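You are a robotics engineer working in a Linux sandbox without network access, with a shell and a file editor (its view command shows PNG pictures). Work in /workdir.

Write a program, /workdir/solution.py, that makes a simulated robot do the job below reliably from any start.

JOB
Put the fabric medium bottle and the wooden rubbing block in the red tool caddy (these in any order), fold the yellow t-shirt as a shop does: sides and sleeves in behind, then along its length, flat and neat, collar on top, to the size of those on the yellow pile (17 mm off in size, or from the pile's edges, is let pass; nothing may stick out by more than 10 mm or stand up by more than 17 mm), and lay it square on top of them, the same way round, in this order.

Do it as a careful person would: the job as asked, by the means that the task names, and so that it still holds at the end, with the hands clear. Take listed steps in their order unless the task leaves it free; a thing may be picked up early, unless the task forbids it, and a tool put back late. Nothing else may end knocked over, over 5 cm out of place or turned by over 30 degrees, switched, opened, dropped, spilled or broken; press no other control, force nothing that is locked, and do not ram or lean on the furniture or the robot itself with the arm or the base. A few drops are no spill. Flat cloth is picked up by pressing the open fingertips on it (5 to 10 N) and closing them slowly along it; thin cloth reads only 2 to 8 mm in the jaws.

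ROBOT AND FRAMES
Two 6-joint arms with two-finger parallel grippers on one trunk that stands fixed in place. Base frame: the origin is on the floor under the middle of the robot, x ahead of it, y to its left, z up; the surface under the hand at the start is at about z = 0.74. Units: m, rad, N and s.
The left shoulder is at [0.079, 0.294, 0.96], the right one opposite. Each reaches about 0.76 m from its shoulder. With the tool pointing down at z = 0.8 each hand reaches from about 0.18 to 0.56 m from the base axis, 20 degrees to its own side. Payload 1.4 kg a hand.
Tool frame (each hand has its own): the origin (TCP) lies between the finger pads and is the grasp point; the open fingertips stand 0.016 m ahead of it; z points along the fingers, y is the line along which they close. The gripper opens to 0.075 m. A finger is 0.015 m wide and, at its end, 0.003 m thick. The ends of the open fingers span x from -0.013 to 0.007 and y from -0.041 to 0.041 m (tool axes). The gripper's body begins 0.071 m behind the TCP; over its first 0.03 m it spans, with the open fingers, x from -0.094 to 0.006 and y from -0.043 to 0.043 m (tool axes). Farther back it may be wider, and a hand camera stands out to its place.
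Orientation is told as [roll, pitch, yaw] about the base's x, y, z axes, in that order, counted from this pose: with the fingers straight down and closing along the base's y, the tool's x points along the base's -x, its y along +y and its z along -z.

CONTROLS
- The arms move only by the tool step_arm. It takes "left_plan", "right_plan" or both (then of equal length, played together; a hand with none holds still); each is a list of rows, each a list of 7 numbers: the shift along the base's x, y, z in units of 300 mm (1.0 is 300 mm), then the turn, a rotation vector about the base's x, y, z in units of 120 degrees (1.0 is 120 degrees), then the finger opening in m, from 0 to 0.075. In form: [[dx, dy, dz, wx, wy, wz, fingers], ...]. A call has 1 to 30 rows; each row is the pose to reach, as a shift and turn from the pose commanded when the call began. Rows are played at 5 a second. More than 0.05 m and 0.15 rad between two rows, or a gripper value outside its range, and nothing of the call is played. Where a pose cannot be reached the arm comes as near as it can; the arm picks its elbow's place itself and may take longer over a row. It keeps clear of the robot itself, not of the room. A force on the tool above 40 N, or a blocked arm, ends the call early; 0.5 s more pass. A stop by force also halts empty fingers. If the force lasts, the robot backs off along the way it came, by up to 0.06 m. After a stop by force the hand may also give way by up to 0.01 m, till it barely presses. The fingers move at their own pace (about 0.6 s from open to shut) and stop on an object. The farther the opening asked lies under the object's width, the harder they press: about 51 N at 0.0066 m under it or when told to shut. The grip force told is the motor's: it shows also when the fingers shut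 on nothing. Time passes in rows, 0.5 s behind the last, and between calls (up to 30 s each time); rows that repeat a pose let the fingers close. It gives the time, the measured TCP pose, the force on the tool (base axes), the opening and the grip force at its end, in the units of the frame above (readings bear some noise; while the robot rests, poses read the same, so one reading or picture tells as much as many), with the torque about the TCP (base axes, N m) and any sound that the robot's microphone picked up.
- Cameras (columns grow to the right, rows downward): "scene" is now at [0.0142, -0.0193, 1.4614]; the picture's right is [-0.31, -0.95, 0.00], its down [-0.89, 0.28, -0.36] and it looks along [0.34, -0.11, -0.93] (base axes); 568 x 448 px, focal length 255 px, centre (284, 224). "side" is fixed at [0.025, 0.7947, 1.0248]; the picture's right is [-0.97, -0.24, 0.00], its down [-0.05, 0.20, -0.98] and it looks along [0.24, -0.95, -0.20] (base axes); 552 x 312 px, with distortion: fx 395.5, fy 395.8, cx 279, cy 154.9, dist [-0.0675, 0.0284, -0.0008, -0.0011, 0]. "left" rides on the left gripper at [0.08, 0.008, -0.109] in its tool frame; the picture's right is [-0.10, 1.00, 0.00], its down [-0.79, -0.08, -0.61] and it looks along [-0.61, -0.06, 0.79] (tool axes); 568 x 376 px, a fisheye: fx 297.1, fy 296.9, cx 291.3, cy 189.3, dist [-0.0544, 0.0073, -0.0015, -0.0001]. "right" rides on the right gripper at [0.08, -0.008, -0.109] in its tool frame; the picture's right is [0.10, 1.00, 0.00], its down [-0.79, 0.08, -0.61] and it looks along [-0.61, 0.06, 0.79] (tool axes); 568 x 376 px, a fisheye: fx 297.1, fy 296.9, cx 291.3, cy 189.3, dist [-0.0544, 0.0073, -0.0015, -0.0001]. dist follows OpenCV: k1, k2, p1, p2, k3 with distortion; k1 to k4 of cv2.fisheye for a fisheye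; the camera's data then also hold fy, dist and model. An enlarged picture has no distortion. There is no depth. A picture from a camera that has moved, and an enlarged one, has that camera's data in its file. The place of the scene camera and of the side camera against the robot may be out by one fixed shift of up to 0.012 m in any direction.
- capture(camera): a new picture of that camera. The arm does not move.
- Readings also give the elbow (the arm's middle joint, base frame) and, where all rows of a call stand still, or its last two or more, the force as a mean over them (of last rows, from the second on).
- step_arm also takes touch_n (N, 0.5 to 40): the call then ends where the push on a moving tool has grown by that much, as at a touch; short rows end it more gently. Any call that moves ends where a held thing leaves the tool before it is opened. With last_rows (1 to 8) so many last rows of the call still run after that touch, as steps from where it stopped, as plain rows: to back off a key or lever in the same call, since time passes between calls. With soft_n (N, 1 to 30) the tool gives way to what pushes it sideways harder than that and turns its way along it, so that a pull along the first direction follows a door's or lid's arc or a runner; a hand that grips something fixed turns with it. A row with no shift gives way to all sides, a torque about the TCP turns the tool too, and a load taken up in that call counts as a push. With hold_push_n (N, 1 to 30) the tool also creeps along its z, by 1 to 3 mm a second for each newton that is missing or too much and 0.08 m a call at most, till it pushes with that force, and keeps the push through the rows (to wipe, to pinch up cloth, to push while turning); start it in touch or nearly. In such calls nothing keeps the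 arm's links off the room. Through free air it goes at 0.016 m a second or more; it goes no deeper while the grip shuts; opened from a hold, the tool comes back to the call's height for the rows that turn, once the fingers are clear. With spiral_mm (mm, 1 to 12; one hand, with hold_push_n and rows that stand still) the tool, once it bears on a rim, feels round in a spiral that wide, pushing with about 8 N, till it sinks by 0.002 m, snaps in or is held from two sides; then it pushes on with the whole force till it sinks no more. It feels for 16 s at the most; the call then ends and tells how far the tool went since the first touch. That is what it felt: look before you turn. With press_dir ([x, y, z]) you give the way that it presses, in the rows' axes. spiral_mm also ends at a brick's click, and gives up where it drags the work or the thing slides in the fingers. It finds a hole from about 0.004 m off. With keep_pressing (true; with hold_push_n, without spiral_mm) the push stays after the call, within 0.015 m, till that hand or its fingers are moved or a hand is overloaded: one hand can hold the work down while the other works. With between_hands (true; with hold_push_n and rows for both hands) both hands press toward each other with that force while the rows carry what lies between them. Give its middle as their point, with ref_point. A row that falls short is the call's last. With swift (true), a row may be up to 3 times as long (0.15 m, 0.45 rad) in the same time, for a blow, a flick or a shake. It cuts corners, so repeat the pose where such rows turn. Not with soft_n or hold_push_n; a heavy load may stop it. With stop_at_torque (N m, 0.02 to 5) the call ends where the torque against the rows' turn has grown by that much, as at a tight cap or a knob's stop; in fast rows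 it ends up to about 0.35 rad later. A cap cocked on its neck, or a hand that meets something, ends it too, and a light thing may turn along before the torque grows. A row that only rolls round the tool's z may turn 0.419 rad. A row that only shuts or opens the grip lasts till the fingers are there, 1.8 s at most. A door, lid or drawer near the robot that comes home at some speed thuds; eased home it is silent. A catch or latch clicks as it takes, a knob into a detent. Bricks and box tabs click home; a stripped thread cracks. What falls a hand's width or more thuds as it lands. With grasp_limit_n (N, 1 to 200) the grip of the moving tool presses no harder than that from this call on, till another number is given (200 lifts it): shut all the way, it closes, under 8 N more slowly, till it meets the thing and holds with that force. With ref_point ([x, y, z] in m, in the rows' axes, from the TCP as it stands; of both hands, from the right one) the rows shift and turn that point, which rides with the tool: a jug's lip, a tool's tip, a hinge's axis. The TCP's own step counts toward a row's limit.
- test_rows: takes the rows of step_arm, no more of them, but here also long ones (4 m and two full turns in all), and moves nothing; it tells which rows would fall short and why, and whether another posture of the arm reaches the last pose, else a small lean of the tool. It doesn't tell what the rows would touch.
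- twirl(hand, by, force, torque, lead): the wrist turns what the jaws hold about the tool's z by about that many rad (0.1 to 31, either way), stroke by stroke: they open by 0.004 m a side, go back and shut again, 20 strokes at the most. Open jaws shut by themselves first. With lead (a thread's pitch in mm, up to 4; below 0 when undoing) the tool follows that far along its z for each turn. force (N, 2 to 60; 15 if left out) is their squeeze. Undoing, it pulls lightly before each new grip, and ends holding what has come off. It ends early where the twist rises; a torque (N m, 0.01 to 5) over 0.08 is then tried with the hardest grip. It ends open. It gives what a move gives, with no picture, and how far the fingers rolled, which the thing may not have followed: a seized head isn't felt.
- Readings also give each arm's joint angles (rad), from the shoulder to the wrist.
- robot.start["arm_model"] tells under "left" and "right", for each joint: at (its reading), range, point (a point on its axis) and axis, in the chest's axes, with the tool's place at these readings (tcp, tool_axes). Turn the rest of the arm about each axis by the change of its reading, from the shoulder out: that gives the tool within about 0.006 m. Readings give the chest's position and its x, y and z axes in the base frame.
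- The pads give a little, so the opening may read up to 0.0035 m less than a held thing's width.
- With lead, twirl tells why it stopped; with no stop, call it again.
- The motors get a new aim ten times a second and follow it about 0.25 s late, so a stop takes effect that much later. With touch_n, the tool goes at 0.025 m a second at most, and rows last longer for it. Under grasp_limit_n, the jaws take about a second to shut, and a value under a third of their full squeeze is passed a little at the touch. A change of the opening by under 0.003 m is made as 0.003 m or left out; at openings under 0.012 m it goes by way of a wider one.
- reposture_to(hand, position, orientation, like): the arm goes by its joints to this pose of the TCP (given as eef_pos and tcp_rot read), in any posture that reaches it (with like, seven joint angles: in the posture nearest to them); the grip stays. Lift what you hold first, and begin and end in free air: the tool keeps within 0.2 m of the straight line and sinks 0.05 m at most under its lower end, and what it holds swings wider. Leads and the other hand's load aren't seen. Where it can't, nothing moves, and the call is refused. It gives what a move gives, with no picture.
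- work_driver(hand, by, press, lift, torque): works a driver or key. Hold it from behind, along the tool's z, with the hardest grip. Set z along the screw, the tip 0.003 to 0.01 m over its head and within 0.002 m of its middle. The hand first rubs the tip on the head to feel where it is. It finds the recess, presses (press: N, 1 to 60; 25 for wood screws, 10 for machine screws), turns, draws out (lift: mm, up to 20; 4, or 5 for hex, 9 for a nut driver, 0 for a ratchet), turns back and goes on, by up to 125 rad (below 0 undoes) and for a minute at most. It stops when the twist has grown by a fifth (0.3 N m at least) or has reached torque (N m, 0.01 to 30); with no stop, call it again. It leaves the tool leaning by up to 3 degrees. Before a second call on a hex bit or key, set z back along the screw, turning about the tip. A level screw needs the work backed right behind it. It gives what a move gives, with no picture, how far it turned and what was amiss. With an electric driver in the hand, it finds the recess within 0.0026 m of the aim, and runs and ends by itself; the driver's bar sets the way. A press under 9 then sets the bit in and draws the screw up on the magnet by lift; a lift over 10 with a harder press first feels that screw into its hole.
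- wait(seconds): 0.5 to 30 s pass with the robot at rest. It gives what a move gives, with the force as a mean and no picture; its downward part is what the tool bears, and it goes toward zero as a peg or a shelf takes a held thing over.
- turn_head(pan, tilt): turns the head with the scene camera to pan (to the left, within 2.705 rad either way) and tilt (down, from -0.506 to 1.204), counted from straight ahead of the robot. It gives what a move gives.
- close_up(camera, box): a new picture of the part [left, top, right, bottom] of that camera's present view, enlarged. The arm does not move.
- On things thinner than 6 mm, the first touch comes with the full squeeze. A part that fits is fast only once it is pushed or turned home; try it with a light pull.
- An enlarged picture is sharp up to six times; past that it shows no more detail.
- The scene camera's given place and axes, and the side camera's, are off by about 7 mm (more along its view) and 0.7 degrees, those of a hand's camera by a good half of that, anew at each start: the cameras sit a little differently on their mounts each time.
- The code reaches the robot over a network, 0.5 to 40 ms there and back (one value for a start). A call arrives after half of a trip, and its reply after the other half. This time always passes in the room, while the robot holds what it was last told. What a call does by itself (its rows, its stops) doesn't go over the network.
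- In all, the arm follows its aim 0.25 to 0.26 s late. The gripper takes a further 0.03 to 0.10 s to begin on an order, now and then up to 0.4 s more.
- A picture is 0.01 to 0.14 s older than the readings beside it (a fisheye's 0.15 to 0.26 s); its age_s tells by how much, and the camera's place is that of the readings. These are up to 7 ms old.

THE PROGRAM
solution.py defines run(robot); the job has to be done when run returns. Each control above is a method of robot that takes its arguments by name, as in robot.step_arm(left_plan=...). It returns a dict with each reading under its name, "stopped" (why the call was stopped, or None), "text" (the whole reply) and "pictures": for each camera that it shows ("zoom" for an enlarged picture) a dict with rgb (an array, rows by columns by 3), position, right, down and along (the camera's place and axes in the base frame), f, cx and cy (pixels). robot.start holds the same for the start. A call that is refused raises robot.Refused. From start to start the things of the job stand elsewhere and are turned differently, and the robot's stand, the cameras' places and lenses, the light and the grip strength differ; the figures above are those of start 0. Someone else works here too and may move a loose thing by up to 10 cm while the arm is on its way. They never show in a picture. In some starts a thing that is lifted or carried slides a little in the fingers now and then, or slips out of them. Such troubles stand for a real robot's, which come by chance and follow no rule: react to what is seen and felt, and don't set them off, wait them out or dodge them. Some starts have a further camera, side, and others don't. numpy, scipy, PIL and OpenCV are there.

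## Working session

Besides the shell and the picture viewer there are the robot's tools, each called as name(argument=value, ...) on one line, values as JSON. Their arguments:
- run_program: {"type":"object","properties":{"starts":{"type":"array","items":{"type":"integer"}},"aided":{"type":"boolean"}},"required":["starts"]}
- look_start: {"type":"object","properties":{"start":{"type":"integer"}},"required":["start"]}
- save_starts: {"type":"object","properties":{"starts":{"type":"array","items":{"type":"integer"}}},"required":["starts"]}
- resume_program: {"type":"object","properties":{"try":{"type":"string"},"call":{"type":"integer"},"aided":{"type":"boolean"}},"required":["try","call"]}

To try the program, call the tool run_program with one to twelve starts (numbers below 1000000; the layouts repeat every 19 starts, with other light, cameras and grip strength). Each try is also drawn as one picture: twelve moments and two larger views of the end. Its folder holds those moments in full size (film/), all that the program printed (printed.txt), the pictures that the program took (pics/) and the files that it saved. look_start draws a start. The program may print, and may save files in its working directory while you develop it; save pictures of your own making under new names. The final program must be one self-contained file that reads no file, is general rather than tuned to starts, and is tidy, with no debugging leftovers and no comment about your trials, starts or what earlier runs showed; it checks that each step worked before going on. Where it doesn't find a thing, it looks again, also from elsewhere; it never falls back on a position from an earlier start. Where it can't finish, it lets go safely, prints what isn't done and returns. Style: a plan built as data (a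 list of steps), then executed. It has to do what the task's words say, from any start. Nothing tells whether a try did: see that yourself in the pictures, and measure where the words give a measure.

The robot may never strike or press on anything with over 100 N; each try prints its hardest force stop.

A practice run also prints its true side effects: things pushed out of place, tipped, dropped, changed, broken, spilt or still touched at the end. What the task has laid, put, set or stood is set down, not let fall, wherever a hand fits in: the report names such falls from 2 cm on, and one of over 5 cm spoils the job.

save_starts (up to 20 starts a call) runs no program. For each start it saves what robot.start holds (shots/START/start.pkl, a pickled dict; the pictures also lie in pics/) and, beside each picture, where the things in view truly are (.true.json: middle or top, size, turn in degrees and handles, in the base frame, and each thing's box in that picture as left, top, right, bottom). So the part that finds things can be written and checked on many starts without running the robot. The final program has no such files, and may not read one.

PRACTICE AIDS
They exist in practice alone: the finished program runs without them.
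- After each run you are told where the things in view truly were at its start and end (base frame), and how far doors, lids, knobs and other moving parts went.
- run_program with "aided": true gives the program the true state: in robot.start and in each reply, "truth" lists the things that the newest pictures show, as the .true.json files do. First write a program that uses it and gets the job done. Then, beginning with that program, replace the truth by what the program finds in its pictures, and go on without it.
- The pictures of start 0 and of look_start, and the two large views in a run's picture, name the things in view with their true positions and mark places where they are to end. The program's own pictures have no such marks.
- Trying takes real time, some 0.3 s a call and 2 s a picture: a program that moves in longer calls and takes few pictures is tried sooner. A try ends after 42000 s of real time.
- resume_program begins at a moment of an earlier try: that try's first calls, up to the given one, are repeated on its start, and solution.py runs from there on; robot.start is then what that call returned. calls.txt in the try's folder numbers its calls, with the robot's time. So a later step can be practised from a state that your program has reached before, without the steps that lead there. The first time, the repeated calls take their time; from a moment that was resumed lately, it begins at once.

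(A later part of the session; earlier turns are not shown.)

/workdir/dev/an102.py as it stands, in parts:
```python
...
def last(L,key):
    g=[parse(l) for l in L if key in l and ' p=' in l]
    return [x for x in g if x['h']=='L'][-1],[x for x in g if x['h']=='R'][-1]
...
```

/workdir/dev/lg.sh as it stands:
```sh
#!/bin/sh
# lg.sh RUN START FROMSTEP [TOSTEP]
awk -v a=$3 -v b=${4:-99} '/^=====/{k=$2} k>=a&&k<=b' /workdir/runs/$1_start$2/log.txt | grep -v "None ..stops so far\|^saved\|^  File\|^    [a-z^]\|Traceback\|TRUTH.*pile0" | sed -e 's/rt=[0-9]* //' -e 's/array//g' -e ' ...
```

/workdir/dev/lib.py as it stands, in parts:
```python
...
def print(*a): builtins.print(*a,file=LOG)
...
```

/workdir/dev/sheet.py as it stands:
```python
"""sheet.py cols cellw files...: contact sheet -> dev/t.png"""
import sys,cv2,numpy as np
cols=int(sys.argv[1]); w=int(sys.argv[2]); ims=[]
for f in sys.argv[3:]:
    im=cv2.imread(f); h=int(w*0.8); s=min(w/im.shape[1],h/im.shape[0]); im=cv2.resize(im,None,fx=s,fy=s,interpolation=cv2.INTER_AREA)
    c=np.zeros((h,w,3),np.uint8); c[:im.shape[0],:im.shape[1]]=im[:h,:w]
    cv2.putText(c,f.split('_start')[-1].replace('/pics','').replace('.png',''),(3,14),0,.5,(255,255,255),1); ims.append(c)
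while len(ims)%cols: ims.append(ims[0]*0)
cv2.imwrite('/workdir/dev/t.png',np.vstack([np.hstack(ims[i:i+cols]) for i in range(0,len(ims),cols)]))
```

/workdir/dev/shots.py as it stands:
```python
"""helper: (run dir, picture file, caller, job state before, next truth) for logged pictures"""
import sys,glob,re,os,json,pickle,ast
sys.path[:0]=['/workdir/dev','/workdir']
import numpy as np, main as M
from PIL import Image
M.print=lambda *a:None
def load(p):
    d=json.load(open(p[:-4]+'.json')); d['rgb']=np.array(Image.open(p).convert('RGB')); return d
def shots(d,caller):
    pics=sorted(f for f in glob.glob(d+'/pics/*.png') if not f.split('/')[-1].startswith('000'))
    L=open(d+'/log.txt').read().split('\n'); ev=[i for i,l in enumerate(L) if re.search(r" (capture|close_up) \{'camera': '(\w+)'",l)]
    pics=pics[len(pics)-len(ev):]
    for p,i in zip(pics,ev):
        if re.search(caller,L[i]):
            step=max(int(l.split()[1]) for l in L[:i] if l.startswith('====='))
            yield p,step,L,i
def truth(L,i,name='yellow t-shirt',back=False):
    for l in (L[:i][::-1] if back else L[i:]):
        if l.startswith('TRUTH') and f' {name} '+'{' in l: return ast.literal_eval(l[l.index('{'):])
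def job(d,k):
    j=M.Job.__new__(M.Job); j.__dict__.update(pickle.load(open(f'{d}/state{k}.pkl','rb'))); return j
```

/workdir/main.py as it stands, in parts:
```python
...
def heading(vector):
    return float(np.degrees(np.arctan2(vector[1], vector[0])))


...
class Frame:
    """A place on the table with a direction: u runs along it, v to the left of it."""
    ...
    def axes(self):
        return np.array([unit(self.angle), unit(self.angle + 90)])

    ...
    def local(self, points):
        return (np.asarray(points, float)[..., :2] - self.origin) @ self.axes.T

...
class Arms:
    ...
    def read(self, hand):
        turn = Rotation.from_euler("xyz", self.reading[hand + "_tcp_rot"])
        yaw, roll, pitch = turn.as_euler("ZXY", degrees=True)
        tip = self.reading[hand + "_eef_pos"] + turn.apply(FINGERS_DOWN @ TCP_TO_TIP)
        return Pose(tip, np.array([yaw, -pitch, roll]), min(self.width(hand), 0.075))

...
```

```bash
cd /workdir; W=190 dev/lg.sh 041 60 6 7 | head -90; ls runs/041_start60; ls runs/041_start60/pics | tail -30
```

```text
===== 6 fold the shirt along its length
#104 look<see_folded close_up
votes 0.016750883
width 0.16117010110813207 Frame(origin=([ 0.6964, -0.168 ]), angle=np.float64(-7.259394481547431)) [[-0.0006 0.0079]
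 [-0.1639 0.0174]]
#106 t=126.2 move<approach n=19 L p=[ 0.4848 -0.079 0.81 ] e=[-5 2 0] lean=[-89 43 0] F=[2.7, -1.4, 1.9] w=0.045 g=0.1
#106 t=126.2 move<approach n=19 R p=[ 0.4651 -0.1967 0.8129] e=[2 2 3] lean=[77 37 0] F=[-6.6, 0.9, 0.6] w=0.0453 g=0.1
#107 sight<home_in capture
 > register (([-1.5, -1.5, 1.1, -0.1, 0.2, -0.2]), 342)
#108 sight<home_in capture
 > register (([-0.6, 0.2, 0.3, -0.2, 0.3, -0.2]), 586)
#110 t=127.3 move<approach n=2 L p=[ 0.4887 -0.0789 0.7861] e=[-6 5 -2] lean=[-89 43 -1] F=[0.0, -1.2, 0.6] w=0.045 g=0.0
#110 t=127.3 move<approach n=2 R p=[ 0.4568 -0.1969 0.7892] e=[-3 4 4] lean=[78 36 1] F=[-0.6, 0.2, 2.0] w=0.0453 g=0.1
#111 t=128.2 press_on<pinch n=2 L p=[ 0.4891 -0.0809 0.7593] e=[-5 3 1] lean=[-89 44 1] F=[-0.4, 0.8, 3.4] w=0.045 g=0.1
#111 t=128.2 press_on<pinch n=2 R p=[ 0.4582 -0.1998 0.7576] e=[-2 1 2] lean=[78 35 4] F=[-6.4, -0.1, 1.8] w=0.0453 g=0.0
#112 t=129.3 touch_down<press_on n=3 L p=[ 0.4926 -0.0826 0.7517] e=[-2 1 6] lean=[-89 44 2] F=[-5.6, 4.8, 3.4] w=0.045 g=0.1
#112 t=129.3 touch_down<press_on n=3 R p=[ 0.4602 -0.2002 0.7516] e=[0 1 6] lean=[78 35 3] F=[-3.0, 1.2, 2.6] w=0.0453 g=0.0
#113 t=130.5 touch_down<press_on n=3 L p=[ 0.4939 -0.0842 0.7475] e=[-1 -1 6] lean=[-89 45 2] F=[-6.1, 4.5, 8.2] w=0.045 g=0.1
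#113 t=130.5 touch_down<press_on n=3 R p=[ 0.4604 -0.2 0.7454] e=[0 1 6] lean=[78 35 3] F=[-2.2, 0.7, 4.8] w=0.0453 g=0.1
#114 t=131.6 touch_down<press_on n=3 L p=[ 0.4943 -0.0853 0.7499] e=[ 0 -2 6] lean=[-89 45 2] F=[-7.4, 5.3, 8.6] w=0.045 g=0.1
#114 t=131.6 touch_down<press_on n=3 R p=[ 0.4602 -0.1982 0.7489] e=[0 3 6] lean=[78 36 4] F=[-5.7, -1.3, 8.9] w=0.0453 g=0.3
#115 sight<pinch capture
 > register (([-0.7, 0.2, -0.1, 0. , 0. , 0. ]), 122)
#116 sight<pinch capture
 > register (([ 0.7, -0.1, 0.1, -0. , -0.2, -0. ]), 126)
misses {'left': ([ 0.0046, -0.0041, 0. ]), 'right': ([-0.0024, 0.0005, 0. ])}
#117 t=132.7 pinch<pinch_across n=1 L p=[ 0.4947 -0.0827 0.7682] e=[ 0 1 -6] lean=[-89 44 2] F=[-1.0, -0.1, -4.1] w=0.045 g=0.2
#117 t=132.7 pinch<pinch_across n=1 R p=[ 0.4613 -0.2001 0.7733] e=[1 1 0] lean=[78 36 3] F=[-1.2, 0.6, -3.7] w=0.0453 g=0.1
#119 t=133.9 move<approach n=3 L p=[ 0.4866 -0.0732 0.7839] e=[-3 6 -4] lean=[-89 43 -1] F=[4.6, -3.6, -0.8] w=0.045 g=0.0
#119 t=133.9 move<approach n=3 R p=[ 0.4572 -0.1968 0.7881] e=[-5 5 3] lean=[77 36 1] F=[-2.5, -0.4, 2.0] w=0.0453 g=0.1
#120 t=134.8 press_on<pinch n=2 L p=[ 0.4865 -0.076 0.7578] e=[-4 3 0] lean=[-89 43 1] F=[-0.8, -0.1, 1.8] w=0.045 g=0.0
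#120 t=134.8 press_on<pinch n=2 R p=[ 0.46 -0.2002 0.7565] e=[-3 1 1] lean=[78 35 3] F=[-5.7, 2.0, 2.0] w=0.0453 g=0.0
#121 t=136.0 touch_down<press_on n=3 L p=[ 0.4887 -0.0777 0.7507] e=[-1 2 6] lean=[-89 44 2] F=[-9.1, 5.4, 7.0] w=0.045 g=0.2
#121 t=136.0 touch_down<press_on n=3 R p=[ 0.4612 -0.2004 0.7503] e=[-1 1 6] lean=[78 35 3] F=[0.7, -0.3, 2.6] w=0.0453 g=0.2
#122 t=137.1 touch_down<press_on n=3 L p=[ 0.4898 -0.0789 0.7497] e=[0 0 6] lean=[-89 44 2] F=[-7.8, 5.5, 8.3] w=0.045 g=0.2
#122 t=137.1 touch_down<press_on n=3 R p=[ 0.4613 -0.1972 0.7485] e=[-1 4 6] lean=[78 37 3] F=[-4.2, -1.0, 10.3] w=0.0453 g=0.4
#123 t=138.2 touch_down<press_on n=3 R p=[ 0.4615 -0.1974 0.7489] e=[-1 4 6] lean=[78 37 3] F=[-2.8, -1.4, 8.2] w=0.0453 g=0.4
#124 sight<pinch capture
 > register (([-0.2, 0.3, -0.4, 0.1, -0. , 0. ]), 92)
#125 sight<pinch capture
 > register (([ 1.5, -0.8, 0.3, -0.1, -0.3, -0.1]), 234)
misses {'left': ([0.0003, 0.002 , 0. ]), 'right': ([0.0003, 0.0006, 0. ])}
held {'left': ([-0.2137, 0.0576]), 'right': ([-0.2254, -0.0575])}
#126 t=143.9 grip<pinch n=1 L p=[ 0.4917 -0.0839 0.7492] e=[ 2 -5 6] lean=[-89 46 2] F=[-5.9, 4.0, 8.5] w=0.0037 g=16.0
#126 t=143.9 grip<pinch n=1 R p=[ 0.4655 -0.1965 0.7489] e=[2 6 6] lean=[78 37 3] F=[-3.5, 0.0, 10.0] w=0.004 g=54.9
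HOOK top
#128 t=148.5 move<carry_cloth n=19 L p=[ 0.2683 -0.0506 0.7608] e=[-3 3 0] lean=[-98 38 0] F=[1.0, 0.6, 4.3] w=0.0037 g=15.6
#128 t=148.5 move<carry_cloth n=19 R p=[ 0.2556 -0.1664 0.7624] e=[-1 5 1] lean=[79 33 3] F=[1.4, -0.5, 1.7] w=0.004 g=54.6
#129 fold_length close_up
#130 t=149.5 fold_length wait {'seconds': 0.5}
TRUTH top yellow t-shirt {'centre': [0.346, -0.112, 0.755], 'corners': [[0.254, -0.183, 0.765], [0.452, -0.203, 0.751], [0.457, -0.024, 0.749], [0.275, -0.021, 0.744]], 'top_z': 0.779, 'own_
TRUTH top pile {'centre': [0.321, -0.572, 0.771], 'yaw': -76.0, 'tilt': 0}
#132 t=150.7 move<let_go n=3 L p=[ 0.2566 -0.0526 0.7885] e=[ 1 -1 -3] lean=[-99 39 1] F=[4.9, -3.2, -2.7] w=0.0236 g=0.0
#132 t=150.7 move<let_go n=3 R p=[ 0.2456 -0.1646 0.7918] e=[5 5 1] lean=[79 33 2] F=[-0.7, -1.7, -2.0] w=0.0239 g=0.0
#134 t=155.4 move<park n=20 L p=[0.3775 0.4188 1.1159] e=[-2 -1 -4] lean=[14 60 0] F=[-2.2, -2.2, -4.3] w=0.0446 g=0.0
#134 t=155.4 move<park n=20 R p=[ 0.4216 -0.4113 1.2749] e=[ 2 9 -5] lean=[-13 79 0] F=[-2.7, -1.2, -4.0] w=0.045 g=0.1
#135 t=156.2 park<let_go reposture_to {'hand': 'left', 'position': [0.3799844649433669, 0.42653048044840464, 1.1384923233585809], 'orientation': [-2.7755575615628914e-17, -1.0471975511965974
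#136 t=156.9 park<let_go reposture_to {'hand': 'right', 'position': [0.4237636325039553, -0.409830078450064, 1.25640504680786], 'orientation': [1.942890293094024e-16, -1.3962634015954636, -0
HOOK folded
#137 fold_length close_up
#138 t=157.9 fold_length wait {'seconds': 0.5}
TRUTH folded yellow t-shirt {'centre': [0.346, -0.112, 0.755], 'corners': [[0.239, -0.177, 0.765], [0.453, -0.204, 0.751], [0.457, -0.024, 0.749], [0.271, -0.02, 0.753]], 'top_z': 0.779, 'ow
TRUTH folded pile {'centre': [0.321, -0.572, 0.771], 'yaw': -76.0, 'tilt': 0}
errors {'left': ([ -1.4, -14.7, -1.9, 0.8, -0.1, -0.3, 4. , -1.1, 1.6]), 'right': ([-21.2, -5.6, 1. , -0.3, -0.5, -0.5, -3.6, -0.8, -0.6])}
TRUTH (last seen) yellow t-shirt {'centre': [0.346, -0.112, 0.755], 'corners': [[0.239, -0.177, 0.765], [0.453, -0.204, 0.751], [0.457, -0.024, 0.749], [0.271, -0.02, 0.753]], 'top_z': 0.779
TRUTH (last seen) pile {'centre': [0.321, -0.572, 0.771], 'yaw': -76.0, 'tilt': 0}
===== 7 slide the shirt outward
#139 look<see_folded close_up
votes 0.016268652
 > measure_packet (Frame(origin=([ 0.4695, -0.1223]), angle=-4.706380024979676), np.float64(0.226))
#141 t=162.9 move<slide n=20 L p=[ 0.3195 -0.0556 0.7824] e=[-3 4 -4] lean=[-75 43 -1] F=[-1.1, 1.4, 2.7] w=0.0198 g=0.1
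#141 t=162.9 move<slide n=20 R p=[ 0.306 -0.1598 0.7848] e=[-8 0 -1] lean=[78 35 2] F=[1.0, -0.8, 2.1] w=0.0201 g=0.0
#142 t=163.7 slide<push_shirt_out n=1 L p=[ 0.32 -0.0587 0.765 ] e=[-2 1 -1] lean=[-76 43 0] F=[1.0, 1.1, 3.8] w=0.0198 g=0.0
#142 t=163.7 slide<push_shirt_out n=1 R p=[ 0.3101 -0.1616 0.7642] e=[-4 -2 -2] lean=[78 35 3] F=[-2.8, 0.6, 1.2] w=0.0201 g=0.2
#143 t=164.8 touch_down<press_along n=3 L p=[ 0.3218 -0.0608 0.7581] e=[ 0 -1 6] lean=[-76 44 0] F=[0.9, 0.5, 4.6] w=0.0198 g=0.0
#143 t=164.8 touch_down<press_along n=3 R p=[ 0.3128 -0.1604 0.7588] e=[-1 -1 6] lean=[78 35 3] F=[0.5, 0.2, 4.3] w=0.0201 g=0.1
#144 t=165.9 touch_down<press_along n=3 L p=[ 0.3239 -0.0647 0.7534] e=[ 2 -5 6] lean=[-76 45 0] F=[-1.3, 3.1, 8.0] w=0.0198 g=0.0
#144 t=165.9 touch_down<press_along n=3 R p=[ 0.3134 -0.1584 0.754 ] e=[-1 1 6] lean=[78 36 2] F=[-1.4, -1.3, 8.8] w=0.0201 g=0.0
#145 t=167.0 touch_down<press_along n=3 L p=[ 0.3245 -0.0651 0.7531] e=[ 2 -5 6] lean=[-76 45 0] F=[-0.9, 1.6, 9.3] w=0.0198 g=0.1
#145 t=167.0 touch_down<press_along n=3 R p=[ 0.3134 -0.1576 0.7539] e=[-1 2 6] lean=[78 36 2] F=[-2.5, -2.0, 8.3] w=0.0201 g=0.0
#146 t=168.2 press_along<slide n=3 L p=[ 0.3659 -0.0631 0.7541] e=[ 3 -8 6] lean=[-76 46 1] F=[-4.9, 3.0, 5.6] w=0.0198 g=0.7
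#146 t=168.2 press_along<slide n=3 R p=[ 0.3564 -0.1543 0.7549] e=[0 4 6] lean=[77 37 2] F=[-4.6, 0.6, 5.8] w=0.0201 g=0.1
#147 t=169.3 press_along<slide n=3 L p=[ 0.4044 -0.0598 0.7526] e=[ 3 -11 6] lean=[-76 47 0] F=[-6.0, 2.7, 7.3] w=0.0198 g=0.4
#147 t=169.3 press_along<slide n=3 R p=[ 0.3965 -0.1516 0.7542] e=[-1 6 6] lean=[77 38 3] F=[-5.4, 1.0, 7.0] w=0.0201 g=0.0
#148 t=170.4 press_along<slide n=3 L p=[ 0.4461 -0.0539 0.7527] e=[ 4 -12 6] lean=[-76 47 1] F=[-6.7, 1.4, 7.1] w=0.0198 g=0.7
#148 t=170.4 press_along<slide n=3 R p=[ 0.4402 -0.1488 0.7547] e=[0 7 6] lean=[78 38 3] F=[-5.7, 0.9, 7.2] w=0.0201 g=0.1
#149 t=171.6 press_along<slide n=3 L p=[ 0.4859 -0.0517 0.7528] e=[ 5 -13 6] lean=[-76 46 1] F=[-6.7, 2.6, 7.8] w=0.0198 g=0.6
#149 t=171.6 press_along<slide n=3 R p=[ 0.4817 -0.1471 0.7554] e=[0 7 6] lean=[78 38 3] F=[-7.1, 0.5, 6.7] w=0.0201 g=0.2
#150 t=172.7 press_along<slide n=3 L p=[ 0.5235 -0.0463 0.7524] e=[ 4 -13 6] lean=[-76 47 1] F=[-8.2, 2.4, 9.0] w=0.0198 g=0.2
#150 t=172.7 press_along<slide n=3 R p=[ 0.5235 -0.143 0.7557] e=[0 8 6] lean=[78 38 3] F=[-7.2, 0.0, 7.3] w=0.0201 g=0.0
calls.txt
film
film.png
log.txt
main_used.py
pics
printed.txt
solution.py
state0.pkl
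state1.pkl
state2.pkl
state3.pkl
state4.pkl
state5.pkl
state6.pkl
095_right.json
095_right.png
119_side.json
119_side.png
120_zoom.json
120_zoom.png
123_zoom.json
123_zoom.png
126_left.json
126_left.png
127_right.json
127_right.png
135_left.json
135_left.png
136_right.json
136_right.png
145_left.json
145_left.png
146_right.json
146_right.png
151_zoom.json
151_zoom.png
160_zoom.json
160_zoom.png
162_zoom.json
162_zoom.png
182_zoom.json
182_zoom.png
189_zoom.json
189_zoom.png
```

```bash
cd /workdir; W=190 dev/lg.sh 041 60 7 8 | tail -22; P=runs/041_start60/pics; python3 dev/sheet.py 3 520 $P/123_zoom.png $P/151_zoom.png $P/160_zoom.png $P/162_zoom.png $P/182_zoom.png $P/189_zoom.png
```

```text
#151 t=173.8 press_along<slide n=3 R p=[ 0.5669 -0.141 0.7564] e=[1 8 6] lean=[78 38 3] F=[-9.1, 0.0, 8.4] w=0.0201 g=0.0
#152 t=175.2 press_along<slide n=4 L p=[ 0.5689 -0.0461 0.7765] e=[ 2 -2 -11] lean=[-76 45 0] F=[-1.2, -0.1, -3.8] w=0.0198 g=0.0
#152 t=175.2 press_along<slide n=4 R p=[ 0.5704 -0.1392 0.7865] e=[ 4 2 -4] lean=[78 37 2] F=[0.3, 0.1, -3.1] w=0.0201 g=0.0
#154 t=179.9 move<park n=20 L p=[0.3827 0.4185 1.1172] e=[ 3 -2 -3] lean=[14 61 0] F=[0.5, -0.3, -2.5] w=0.0446 g=0.2
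#154 t=179.9 move<park n=20 R p=[ 0.421 -0.4164 1.2773] e=[ 1 4 -3] lean=[-14 81 0] F=[-0.1, 1.0, -3.7] w=0.045 g=0.0
#155 t=180.6 park<slide reposture_to {'hand': 'left', 'position': [0.3799844649433669, 0.42653048044840464, 1.1384923233585809], 'orientation': [-2.7755575615628914e-17, -1.0471975511965974,
#156 t=181.3 park<slide reposture_to {'hand': 'right', 'position': [0.4237636325039553, -0.4098300784500639, 1.25640504680786], 'orientation': [1.942890293094024e-16, -1.3962634015954636, -0
#157 look<see_folded close_up
 ~~~~~~^^^^^^^^^^^
 ~~~~~~~~~~~~~~^^^^^
 ~~~~~~~~~~^^^^^^^^^^^^^^^^^^^^^^^^^^^^^^^^^^^^^^^^^^^^^^
main.Trouble: the shirt does not lie face up

#158 t=182.4 grip n=1 L p=[0.3816 0.4204 1.1214] e=[2 0 1] lean=[15 61 0] F=[-2.5, -1.1, -3.8] w=0.0298 g=0.1
#158 t=182.4 grip n=1 R p=[ 0.4211 -0.4194 1.2826] e=[1 1 3] lean=[-15 81 0] F=[0.0, 0.8, -2.0] w=0.0301 g=0.2
#160 t=184.3 move<park n=4 L p=[0.379 0.4196 1.1197] e=[-1 0 0] lean=[15 59 0] F=[4.2, 1.4, 4.7] w=0.0446 g=0.1
#160 t=184.3 move<park n=4 R p=[ 0.4204 -0.4187 1.2758] e=[ 0 1 -4] lean=[-15 79 0] F=[2.7, -0.6, 4.6] w=0.045 g=0.0
#161 t=185.0 park reposture_to {'hand': 'left', 'position': [0.3799844649433669, 0.42653048044840464, 1.1384923233585809], 'orientation': [-2.7755575615628914e-17, -1.0471975511965974, 0.261
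#162 t=185.7 park reposture_to {'hand': 'right', 'position': [0.4237636325039553, -0.4098300784500639, 1.25640504680786], 'orientation': [1.942890293094024e-16, -1.3962634015954636, -0.26179
#163 look close_up
TRUTH yellow t-shirt {'centre': [0.597, -0.1, 0.756], 'corners': [[0.514, -0.019, 0.763], [0.493, -0.164, 0.763], [0.705, -0.189, 0.749], [0.7, -0.005, 0.741]], 'top_z': 0.782, 'own_corners'
TRUTH pile {'centre': [0.321, -0.572, 0.771], 'yaw': -76.0, 'tilt': 0}
```

View /workdir/dev/t.png

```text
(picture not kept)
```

```bash
cd /workdir/dev; cat an102.py; timeout 500 python3 an102.py 037 038 039 040 041 2>&1 | tail -50
```

```text
from shots import *
from main import Frame,heading
from builtins import print
def parse(l):
    m=re.search(r'(L|R) p=\[(.*?)\] e=\[(.*?)\] lean=\[(.*?)\] F=\[(.*?)\] w=(\S+)',l)
    f=lambda s:np.array([float(x) for x in s.replace(',',' ').split()])
    return dict(h=m[1],p=f(m[2]),e=f(m[3]),lean=f(m[4]),F=f(m[5]),w=float(m[6]))
def last(L,key):
    g=[parse(l) for l in L if key in l and ' p=' in l]
    return [x for x in g if x['h']=='L'][-1],[x for x in g if x['h']=='R'][-1]
print('run      hemW shW | stage: (crease-top angle, hem mean v shift, hem spread change)   | pinch1 du yawL yawR wL wR | pinch2 line-top yawL yawR wL wR | steer')
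for d in sorted(sum([glob.glob('/workdir/runs/%s_*'%r) for r in sys.argv[1:]],[])):
    t=open(d+'/log.txt').read()
    g=lambda tag:(lambda m:eval(m[-1]) if m else None)(re.findall(r'TRUTH %s yellow t-shirt (.*)'%tag,t))
    S=g('strip')
    if not g('done'): continue
    def K(T):
        k=np.array(T['corners'])[:,:2]; k=k[np.argsort(k[:,0])]
        return k[:2][np.argsort(k[:2,1])],k[2:][np.argsort(k[2:,1])]
    n,f=K(S); mid=np.vstack([n,f]).mean(0); fs=Frame(mid,heading(f.mean(0)-n.mean(0)))
    v0=fs.local(np.array(S['own_corners']))[:2,1]; nk=fs.local(S['neck']); nka=heading(nk)
    line=d[14:].replace('start','').ljust(7)+' %3.0f %3.0f |'%(1e3*np.linalg.norm(n[1]-n[0]),1e3*np.linalg.norm(f[1]-f[0])); fr={}
    for tag in('folded','pushed','done'):
        T=g(tag); n,f=K(T); F=fr[tag]=Frame(n.mean(0),heading(np.array(T['neck'][:2])-n.mean(0))-nka)
        v=F.local(np.array(T['own_corners']))[:2,1]-v0
        line+=' %s %5.1f %4.0f %4.0f'%(tag[0],heading(n[1]-n[0])-90-F.angle,1e3*v.mean(),1e3*(v[0]-v[1]))
    L6=t.split('===== 6')[1].split('===== 7')[0].split('\n'); L9=t.split('===== 9')[1].split('===== 10')[0].split('\n')
    for L,a in((L6,fs.angle),(L9,fr['pushed'].angle)):
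        l,r=last(L,'grip<pinch')
        line+=' | %5.1f %3.0f %3.0f %3.1f %3.1f'%(heading(l['p']-r['p'])-90-a,l['lean'][0]+90-a,r['lean'][0]-90-a,l['w']*1e3,r['w']*1e3)
    line+=' | '+' '.join('%.1f'%float(l.split()[-1]) for l in L9 if l.startswith('LAY steer'))
    print(line)
run      hemW shW | stage: (crease-top angle, hem mean v shift, hem spread change)   | pinch1 du yawL yawR wL wR | pinch2 line-top yawL yawR wL wR | steer
037_12  192 185 | f  -1.3   -2    8 p  -1.0   -2    7 d  -0.5    8   27 |  -2.0  -4  -7 7.1 6.6 |  -4.9  -1 -11 6.0 6.0 | 0.6 0.6 1.2
037_40  198 187 | f   1.8    2    6 p   3.0    0    9 d  -1.9  -18    7 |  -1.4  -3  -7 4.6 6.2 |  -1.2  12 -16 7.6 4.6 | -3.0 -4.0 -3.0
037_9   188 163 | f  -1.7    1    7 p  -1.0    1    5 d   0.2   -4   19 |   0.3   1  -8 7.2 4.8 |   0.3   1  -9 8.4 6.0 | 1.2 2.8 3.6
038_12  201 172 | f   6.3   18   -4 p   3.4   17  -18 d   4.9   40   -2 |  -0.8  -6  -9 7.8 6.5 |   5.0  -5  -9 5.8 7.7 | -1.2 -2.3
038_17  193 185 | f   2.6  -10  -20 p   3.0  -10  -27 d -31.9  -65   12 |   1.2  -3  -6 7.2 5.4 |   0.0  -3  -4 8.6 7.4 | 0.0 0.0
038_40  164 190 | f   4.6   -8   -4 p   4.6   -7  -13 d   6.0    9    9 |   0.9  12  -4 3.6 7.6 |  12.7  28  -6 5.0 8.0 | 2.9 4.2
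038_9   187 178 | f   4.1   -8  -14 p   4.2  -10  -22 d   1.2   25   30 |  -1.0   1  -8 8.0 7.2 |  -1.7  -5  -9 7.4 6.2 | 0.4 0.2
039_47  183 171 | f   7.6   20   27 p   9.4   18   24 d   9.4   30   43 |  -0.6   8  -1 6.3 6.9 |  -1.1   6  -4 6.3 5.6 | 0.2 -0.0
039_52  178 167 | f   0.4    5    3 p   1.5    8   -9 d   3.8   -3    7 |  -2.2   6  -3 6.9 3.0 |  -0.3  20  -2 6.6 7.3 | -0.6 1.0
039_55  184 200 | f   2.8    6    2 p   4.3    7   -6 d   3.9   18   11 |  -0.3   6  -3 6.6 7.0 |   4.3   9   0 7.0 6.2 | 0.4 1.2
039_57  177 177 | f  10.9   16   12 p  11.0   15    8 d  10.5   54   18 |  -1.9   6  -3 4.8 6.1 |   5.2   7  -2 6.1 5.8 | 1.2 2.8
039_59  175 184 | f   5.5   15   14 p   4.6   13    6 d   2.8   28   31 |  -0.5   8  -2 4.7 7.1 |   1.9   7  -9 6.5 6.5 | -1.0 -1.2
039_61  176 175 | f   6.3   10   -1 p   7.7    8  -10 d   7.7   27    4 |  -0.4   5  -4 6.7 6.7 |   0.4  10  -0 5.9 5.0 | 0.0 5.4
040_49  168 187 | f   0.6  -20   -3 p   3.0  -23  -13 d  -3.2  -22   14 |  -4.4   6  -4 4.5 4.0 |  -3.1   6  -4 6.7 6.5 | -0.6 -1.4
040_60  177 190 | f   3.7   10  -13 p   4.8   10  -23 d   7.1   17    5 |  -6.7   5  -5 5.9 7.1 |  -0.1   3  -6 6.2 6.8 | 0.6 0.8
040_66  203 198 | f  -2.5   -4   17 p  -0.1   -1   15 d   4.6   34   43 |  -6.8  10  -5 4.8 6.1 |   2.8   6  -4 4.0 5.0 | 2.0 4.7
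040_74  160 193 | f  -1.1    6   23 p  -1.0    3   21 d   0.0    7   36 |  -3.8   6  -3 5.6 6.1 |   1.6   1  -8 5.2 8.3 | 3.9 6.0
040_80  185 176 | f   6.4   -6    8 p   7.7   -6    2 d   6.9   25   36 |  -5.2  13  -3 6.7 5.1 |   2.8   9  -1 5.1 6.2 | 2.9 3.9
041_49  143 168 | f  -1.5  -30    6 p  -3.7  -26    5 d   1.9  -25   23 |  -4.3   7  -6 6.3 6.5 |   0.9  -9 -22 5.0 6.5 | 2.1 3.7
041_66  153 168 | f   4.6    5   34 p   2.3    2   31 d   2.2   16   32 |  -6.1  11  -8 6.1 3.2 |  -3.6   7  -7 7.8 4.3 | 2.2 3.5
041_74  139 175 | f   2.9  -14    6 p   1.1  -14    3 d   1.5  -10   12 |  -9.2   4  -8 3.4 5.8 |   0.9   2 -11 7.4 7.9 | 4.9 6.0
041_80  147 169 | f  -3.3  -25   19 p  -2.5  -24   16 d   2.0  -11   37 |  -7.2  17  -8 6.9 3.9 |  -0.2   2 -12 5.1 5.7 | 4.7 6.0
```

```bash
cd /workdir/dev; cat > an103.py <<'EOF'
from shots import *
from main import Frame,heading
from builtins import print
exec(open('an102.py').read().split("print('run")[0].split('from builtins import print')[1])
print('run  | strip angle, nka | hands at top: v-mid, line | folded (strip frame): fold v, crease, top angle, hem corners u v | closing shift L(u,v) R(u,v), roll L R, w, g')
for d in sorted(sum([glob.glob('/workdir/runs/%s_*'%r) for r in sys.argv[1:]],[])):
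    t=open(d+'/log.txt').read()
    g=lambda tag:(lambda m:eval(m[-1]) if m else None)(re.findall(r'TRUTH %s yellow t-shirt (.*)'%tag,t))
    S=g('strip')
    if not g('folded'): continue
    def K(T):
        k=np.array(T['corners'])[:,:2]; k=k[np.argsort(k[:,0])]
        return k[:2][np.argsort(k[:2,1])],k[2:][np.argsort(k[2:,1])]
    n,f=K(S); mid=np.vstack([n,f]).mean(0); fs=Frame(mid,heading(f.mean(0)-n.mean(0)))
    o0=fs.local(np.array(S['own_corners'])); nk=fs.local(S['neck']); nka=heading(nk)
    T=g('folded'); n,f=K(T); o=fs.local(np.array(T['own_corners'])); nk1=fs.local(T['neck']); fm=fs.local(n.mean(0))
    L6=t.split('===== 6')[1].split('===== 7')[0].split('\n')
    i=[k for k,l in enumerate(L6) if 'grip<pinch' in l][-2]
    l,r=last(L6,'grip<pinch'); l0,r0=last(L6[:i],'touch_down'); lt,rt=last(L6,'carry_cloth')
    gs=[re.search(r'g=(\S+)',x)[1] for x in L6[i:i+2]]
    f2=lambda v:' '.join('%4.0f'%x for x in 1e3*np.ravel(v))
    print(d[14:].replace('start','').ljust(7),'%5.1f | fold %s cr %5.1f neck dv %4.0f | hem du %s dv %s | hands v %s | close L%s R%s roll %2.0f %2.0f w %.1f %.1f g %s n%d'%(fs.angle,f2(fm),heading(n[1]-n[0])-90-fs.angle,1e3*(nk1[1]-nk[1]),f2((o-o0)[:2,0]),f2((o-o0)[:2,1]),f2([(fs.local(lt['p'])+fs.local(rt['p'])-fs.local(l['p'])-fs.local(r['p']))[1]/2]),f2(fs.axes@(l['p']-l0['p'])[:2]),f2(fs.axes@(r['p']-r0['p'])[:2]),l0['lean'][2],r0['lean'][2],l['w']*1e3,r['w']*1e3,gs,sum('grip<pinch' in x for x in L6)))
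EOF
python3 an103.py 037 038 039 040 041 2>&1 | tail -40
```

```text
run  | strip angle, nka | hands at top: v-mid, line | folded (strip frame): fold v, crease, top angle, hem corners u v | closing shift L(u,v) R(u,v), roll L R, w, g
037_12   -4.8 | fold -223   -2 cr  -0.2 neck dv    2 | hem du   76   90 dv    1   -6 | hands v    4 | close L   4   -4 R   3    3 roll  1 -1 w 7.1 6.6 g ['13.1', '6.0'] n2
037_14   -3.9 | fold -233   -7 cr   7.1 neck dv    9 | hem du   25   57 dv  -35   -0 | hands v    2 | close L   5   -6 R   4    3 roll -5  2 w 4.7 6.5 g ['56.6', '12.6'] n2
037_17   -4.0 | fold -223   -5 cr   1.9 neck dv   -5 | hem du   41   59 dv  -24   -8 | hands v   -0 | close L   1   -4 R   4    1 roll -4 -1 w 5.6 6.8 g ['31.3', '6.1'] n2
037_4    -6.0 | fold -234   -6 cr   1.5 neck dv  -12 | hem du   57   76 dv    7    7 | hands v    0 | close L   5   -5 R   3    2 roll  3  2 w 8.4 4.4 g ['11.1', '53.5'] n2
037_40   -5.0 | fold -227    6 cr   0.1 neck dv    1 | hem du   94   75 dv    7    2 | hands v    7 | close L  -1   -8 R   1    0 roll -2 -2 w 4.6 6.2 g ['34.4', '7.8'] n2
037_9    -4.4 | fold -215    0 cr  -2.4 neck dv   -2 | hem du   54   66 dv    4   -3 | hands v    4 | close L   2   -6 R   1    2 roll -1  3 w 7.2 4.8 g ['11.0', '18.0'] n2
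038_12   -3.3 | fold -226    9 cr   4.2 neck dv    1 | hem du   33   24 dv   24   28 | hands v    5 | close L   4   -3 R   5    2 roll  1  0 w 7.8 6.5 g ['10.8', '9.9'] n2
038_14   -4.7 | fold -225    0 cr  -1.0 neck dv    3 | hem du   31   72 dv  -16  -13 | hands v    5 | close L   1   -4 R   4    3 roll -3  2 w 4.7 6.5 g ['56.9', '21.3'] n2
038_17   -6.4 | fold -223   -6 cr   1.9 neck dv   -8 | hem du   57   78 dv  -26   -6 | hands v   -0 | close L   2   -4 R   2    2 roll -4 -1 w 7.2 5.4 g ['14.5', '33.8'] n2
038_4    -4.7 | fold -222    0 cr   3.8 neck dv  -21 | hem du   50   44 dv   31   13 | hands v   -2 | close L   3   -4 R   1    4 roll  2  3 w 7.0 3.4 g ['8.7', '19.0'] n2
038_40   -7.9 | fold -231  -13 cr   3.8 neck dv  -17 | hem du   29   40 dv  -24  -21 | hands v   -0 | close L   2   -5 R   4    1 roll -2 -2 w 3.6 7.6 g ['17.2', '9.4'] n2
038_9    -4.2 | fold -218   -2 cr   3.3 neck dv   -4 | hem du   44   56 dv  -18   -4 | hands v    2 | close L   4   -5 R   3    2 roll -2  2 w 8.0 7.2 g ['11.4', '8.3'] n2
039_47   -7.5 | fold -227    0 cr   3.9 neck dv  -14 | hem du   62   66 dv   28    1 | hands v    3 | close L   4   -3 R   2    2 roll -2  3 w 6.3 6.9 g ['12.1', '10.5'] n2
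039_52   -4.6 | fold -227    5 cr   1.6 neck dv   10 | hem du   40   30 dv   12    9 | hands v   10 | close L   5   -3 R   2    2 roll -3  2 w 6.9 3.0 g ['15.9', '57.4'] n2
039_55   -6.2 | fold -224   -5 cr  -0.5 neck dv  -17 | hem du   33   27 dv   -1   -3 | hands v    0 | close L   3   -3 R   2    1 roll -3  0 w 6.6 7.0 g ['16.7', '8.3'] n2
039_57   -5.6 | fold -219    1 cr   6.8 neck dv  -14 | hem du   40   51 dv   19    7 | hands v   -2 | close L   4   -3 R   0    2 roll -2 -3 w 4.8 6.1 g ['50.4', '6.1'] n2
039_59   -6.8 | fold -229   -5 cr   4.3 neck dv  -10 | hem du   28   43 dv   15    1 | hands v   -1 | close L   4   -5 R   4    3 roll -1 -2 w 4.7 7.1 g ['50.9', '8.9'] n2
039_61   -4.3 | fold -228    5 cr  -4.0 neck dv  -35 | hem du   62   66 dv   -0   -0 | hands v    4 | close L   3   -3 R   3    2 roll  2  3 w 6.7 6.7 g ['10.0', '9.3'] n2
040_49   -5.4 | fold -226    9 cr  -1.3 neck dv    2 | hem du   80   89 dv  -17  -14 | hands v    6 | close L   4   -5 R   4    3 roll  0 -1 w 4.5 4.0 g ['58.2', '57.0'] n2
040_60   -3.9 | fold -235   13 cr   0.6 neck dv    1 | hem du   59   50 dv   12   24 | hands v   11 | close L   3   -4 R   3    2 roll  0  5 w 5.9 7.1 g ['39.7', '11.1'] n2
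040_66   -3.1 | fold -210    1 cr  -9.2 neck dv  -24 | hem du   29   54 dv    2  -19 | hands v    4 | close L   5   -6 R   3    3 roll  0  4 w 4.8 6.1 g ['58.2', '24.3'] n2
040_74   -5.8 | fold -217  -11 cr   0.9 neck dv   -4 | hem du   58   72 dv    9  -14 | hands v    0 | close L   2   -3 R   3    3 roll -3  0 w 5.6 6.1 g ['7.4', '25.5'] n2
040_80   -4.7 | fold -231    6 cr   2.4 neck dv  -10 | hem du   47   63 dv   -1  -11 | hands v   -1 | close L   4   -4 R   2    3 roll  3  3 w 6.7 5.1 g ['12.4', '36.9'] n2
041_49   -6.2 | fold -220    3 cr   3.0 neck dv   20 | hem du   47   44 dv  -19  -25 | hands v    3 | close L  -0   -3 R   4    2 roll -1 -1 w 6.3 6.5 g ['7.8', '15.6'] n2
041_60   -6.4 | fold -226    5 cr  -5.2 neck dv   16 | hem du   88  116 dv  -39  -45 | hands v    8 | close L   2   -5 R   4    1 roll  2  3 w 3.7 4.0 g ['16.0', '54.9'] n2
041_66   -4.4 | fold -232   -8 cr   2.2 neck dv  -17 | hem du   11   21 dv   13  -21 | hands v   -3 | close L   4   -4 R  -0    2 roll  0  4 w 6.1 3.2 g ['8.7', '57.9'] n2
041_74   -4.3 | fold -215  -12 cr   2.4 neck dv  -13 | hem du   28   22 dv  -23  -29 | hands v   -1 | close L   5    1 R  -2    2 roll -4  1 w 3.4 5.8 g ['5.6', '0.1'] n3
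041_80   -4.4 | fold -231   -7 cr  -0.5 neck dv    3 | hem du   35   41 dv  -19  -38 | hands v   -1 | close L   4   -6 R   2    2 roll  3  3 w 6.9 3.9 g ['14.3', '53.2'] n2
```

```bash
cd /workdir/dev; cat an95.py; cat hk.py | head -40; timeout 300 python3 an95.py 041_start66 041_start49 041_start74 041_start80 040_start66 040_start49 040_start60 040_start80
```

```text
from shots import *
from main import *
from builtins import print
import cv2
out=[]
for rs in sys.argv[1:]:
    d='/workdir/runs/'+rs; j=job(d,9); best=None
    for p,step,L,i in shots(d,"'scene'"):
        if step==10 and 'see_print' in L[i] or step==9 and L[i-3:i] and any('HOOK done' in l for l in L[i-4:i]): best=(p,L,i); break
    if not best: continue
    p,L,i=best; view=j.scene_view(load(p)); rgb=load(p)['rgb']
    grid=j.pile.at(grid_over((-.15,.15,-.14,.14),.0007))
    im=np.dstack([view.laid(rgb[...,c],grid,.792) for c in range(3)]).astype(np.uint8)
    for a,b,col in((.1145,.0945,(255,255,255)),):
        cv2.rectangle(im,(int((.14-b)/.0007),int((.15-a)/.0007)),(int((.14+b)/.0007),int((.15+a)/.0007)),col,1)
    im=np.ascontiguousarray(im[::-1,::-1]); cv2.putText(im,rs,(4,14),0,.5,(255,255,255)); out.append(im)
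n=5; out+=[out[0]*0]*(-len(out)%n)
Image.fromarray(np.vstack([np.hstack(out[k:k+n]) for k in range(0,len(out),n)])).save('/workdir/dev/t.png')
"""hk.py RUN starts tag[,tag] kinds cols cellw : sheet of the pictures taken in hooks. kinds: s(ide) t(op) l r"""
import sys,glob,json,re,os
run,starts,tags,kinds,cols,w=sys.argv[1:7]
out=[]
for s in starts.split(','):
    d=f'/workdir/runs/{run}_start{s}'
    pics=sorted(f for f in glob.glob(d+'/pics/*.png') if not f.split('/')[-1].startswith('000'))
    ev=[];tag=None
    for l in open(d+'/log.txt'):
        if l.startswith('HOOK'): tag=l.split()[1]
        m=re.search(r" (capture|close_up) \{'camera': '(\w+)'",l)
        if m: ev.append((tag,m.group(1),m.group(2)))
        if " wait {" in l: tag=None
    pics=pics[len(pics)-len(ev):]
    for t in tags.split(','):
        for k in kinds:
            want={'s':('close_up','side'),'t':('close_up','scene'),'l':('capture','left'),'r':('capture','right')}[k]
            out+=[p for p,e in zip(pics,ev) if e==(t,*want)][-1:]
os.system(f'python3 /workdir/dev/sheet.py {cols} {w} '+' '.join(out))
```

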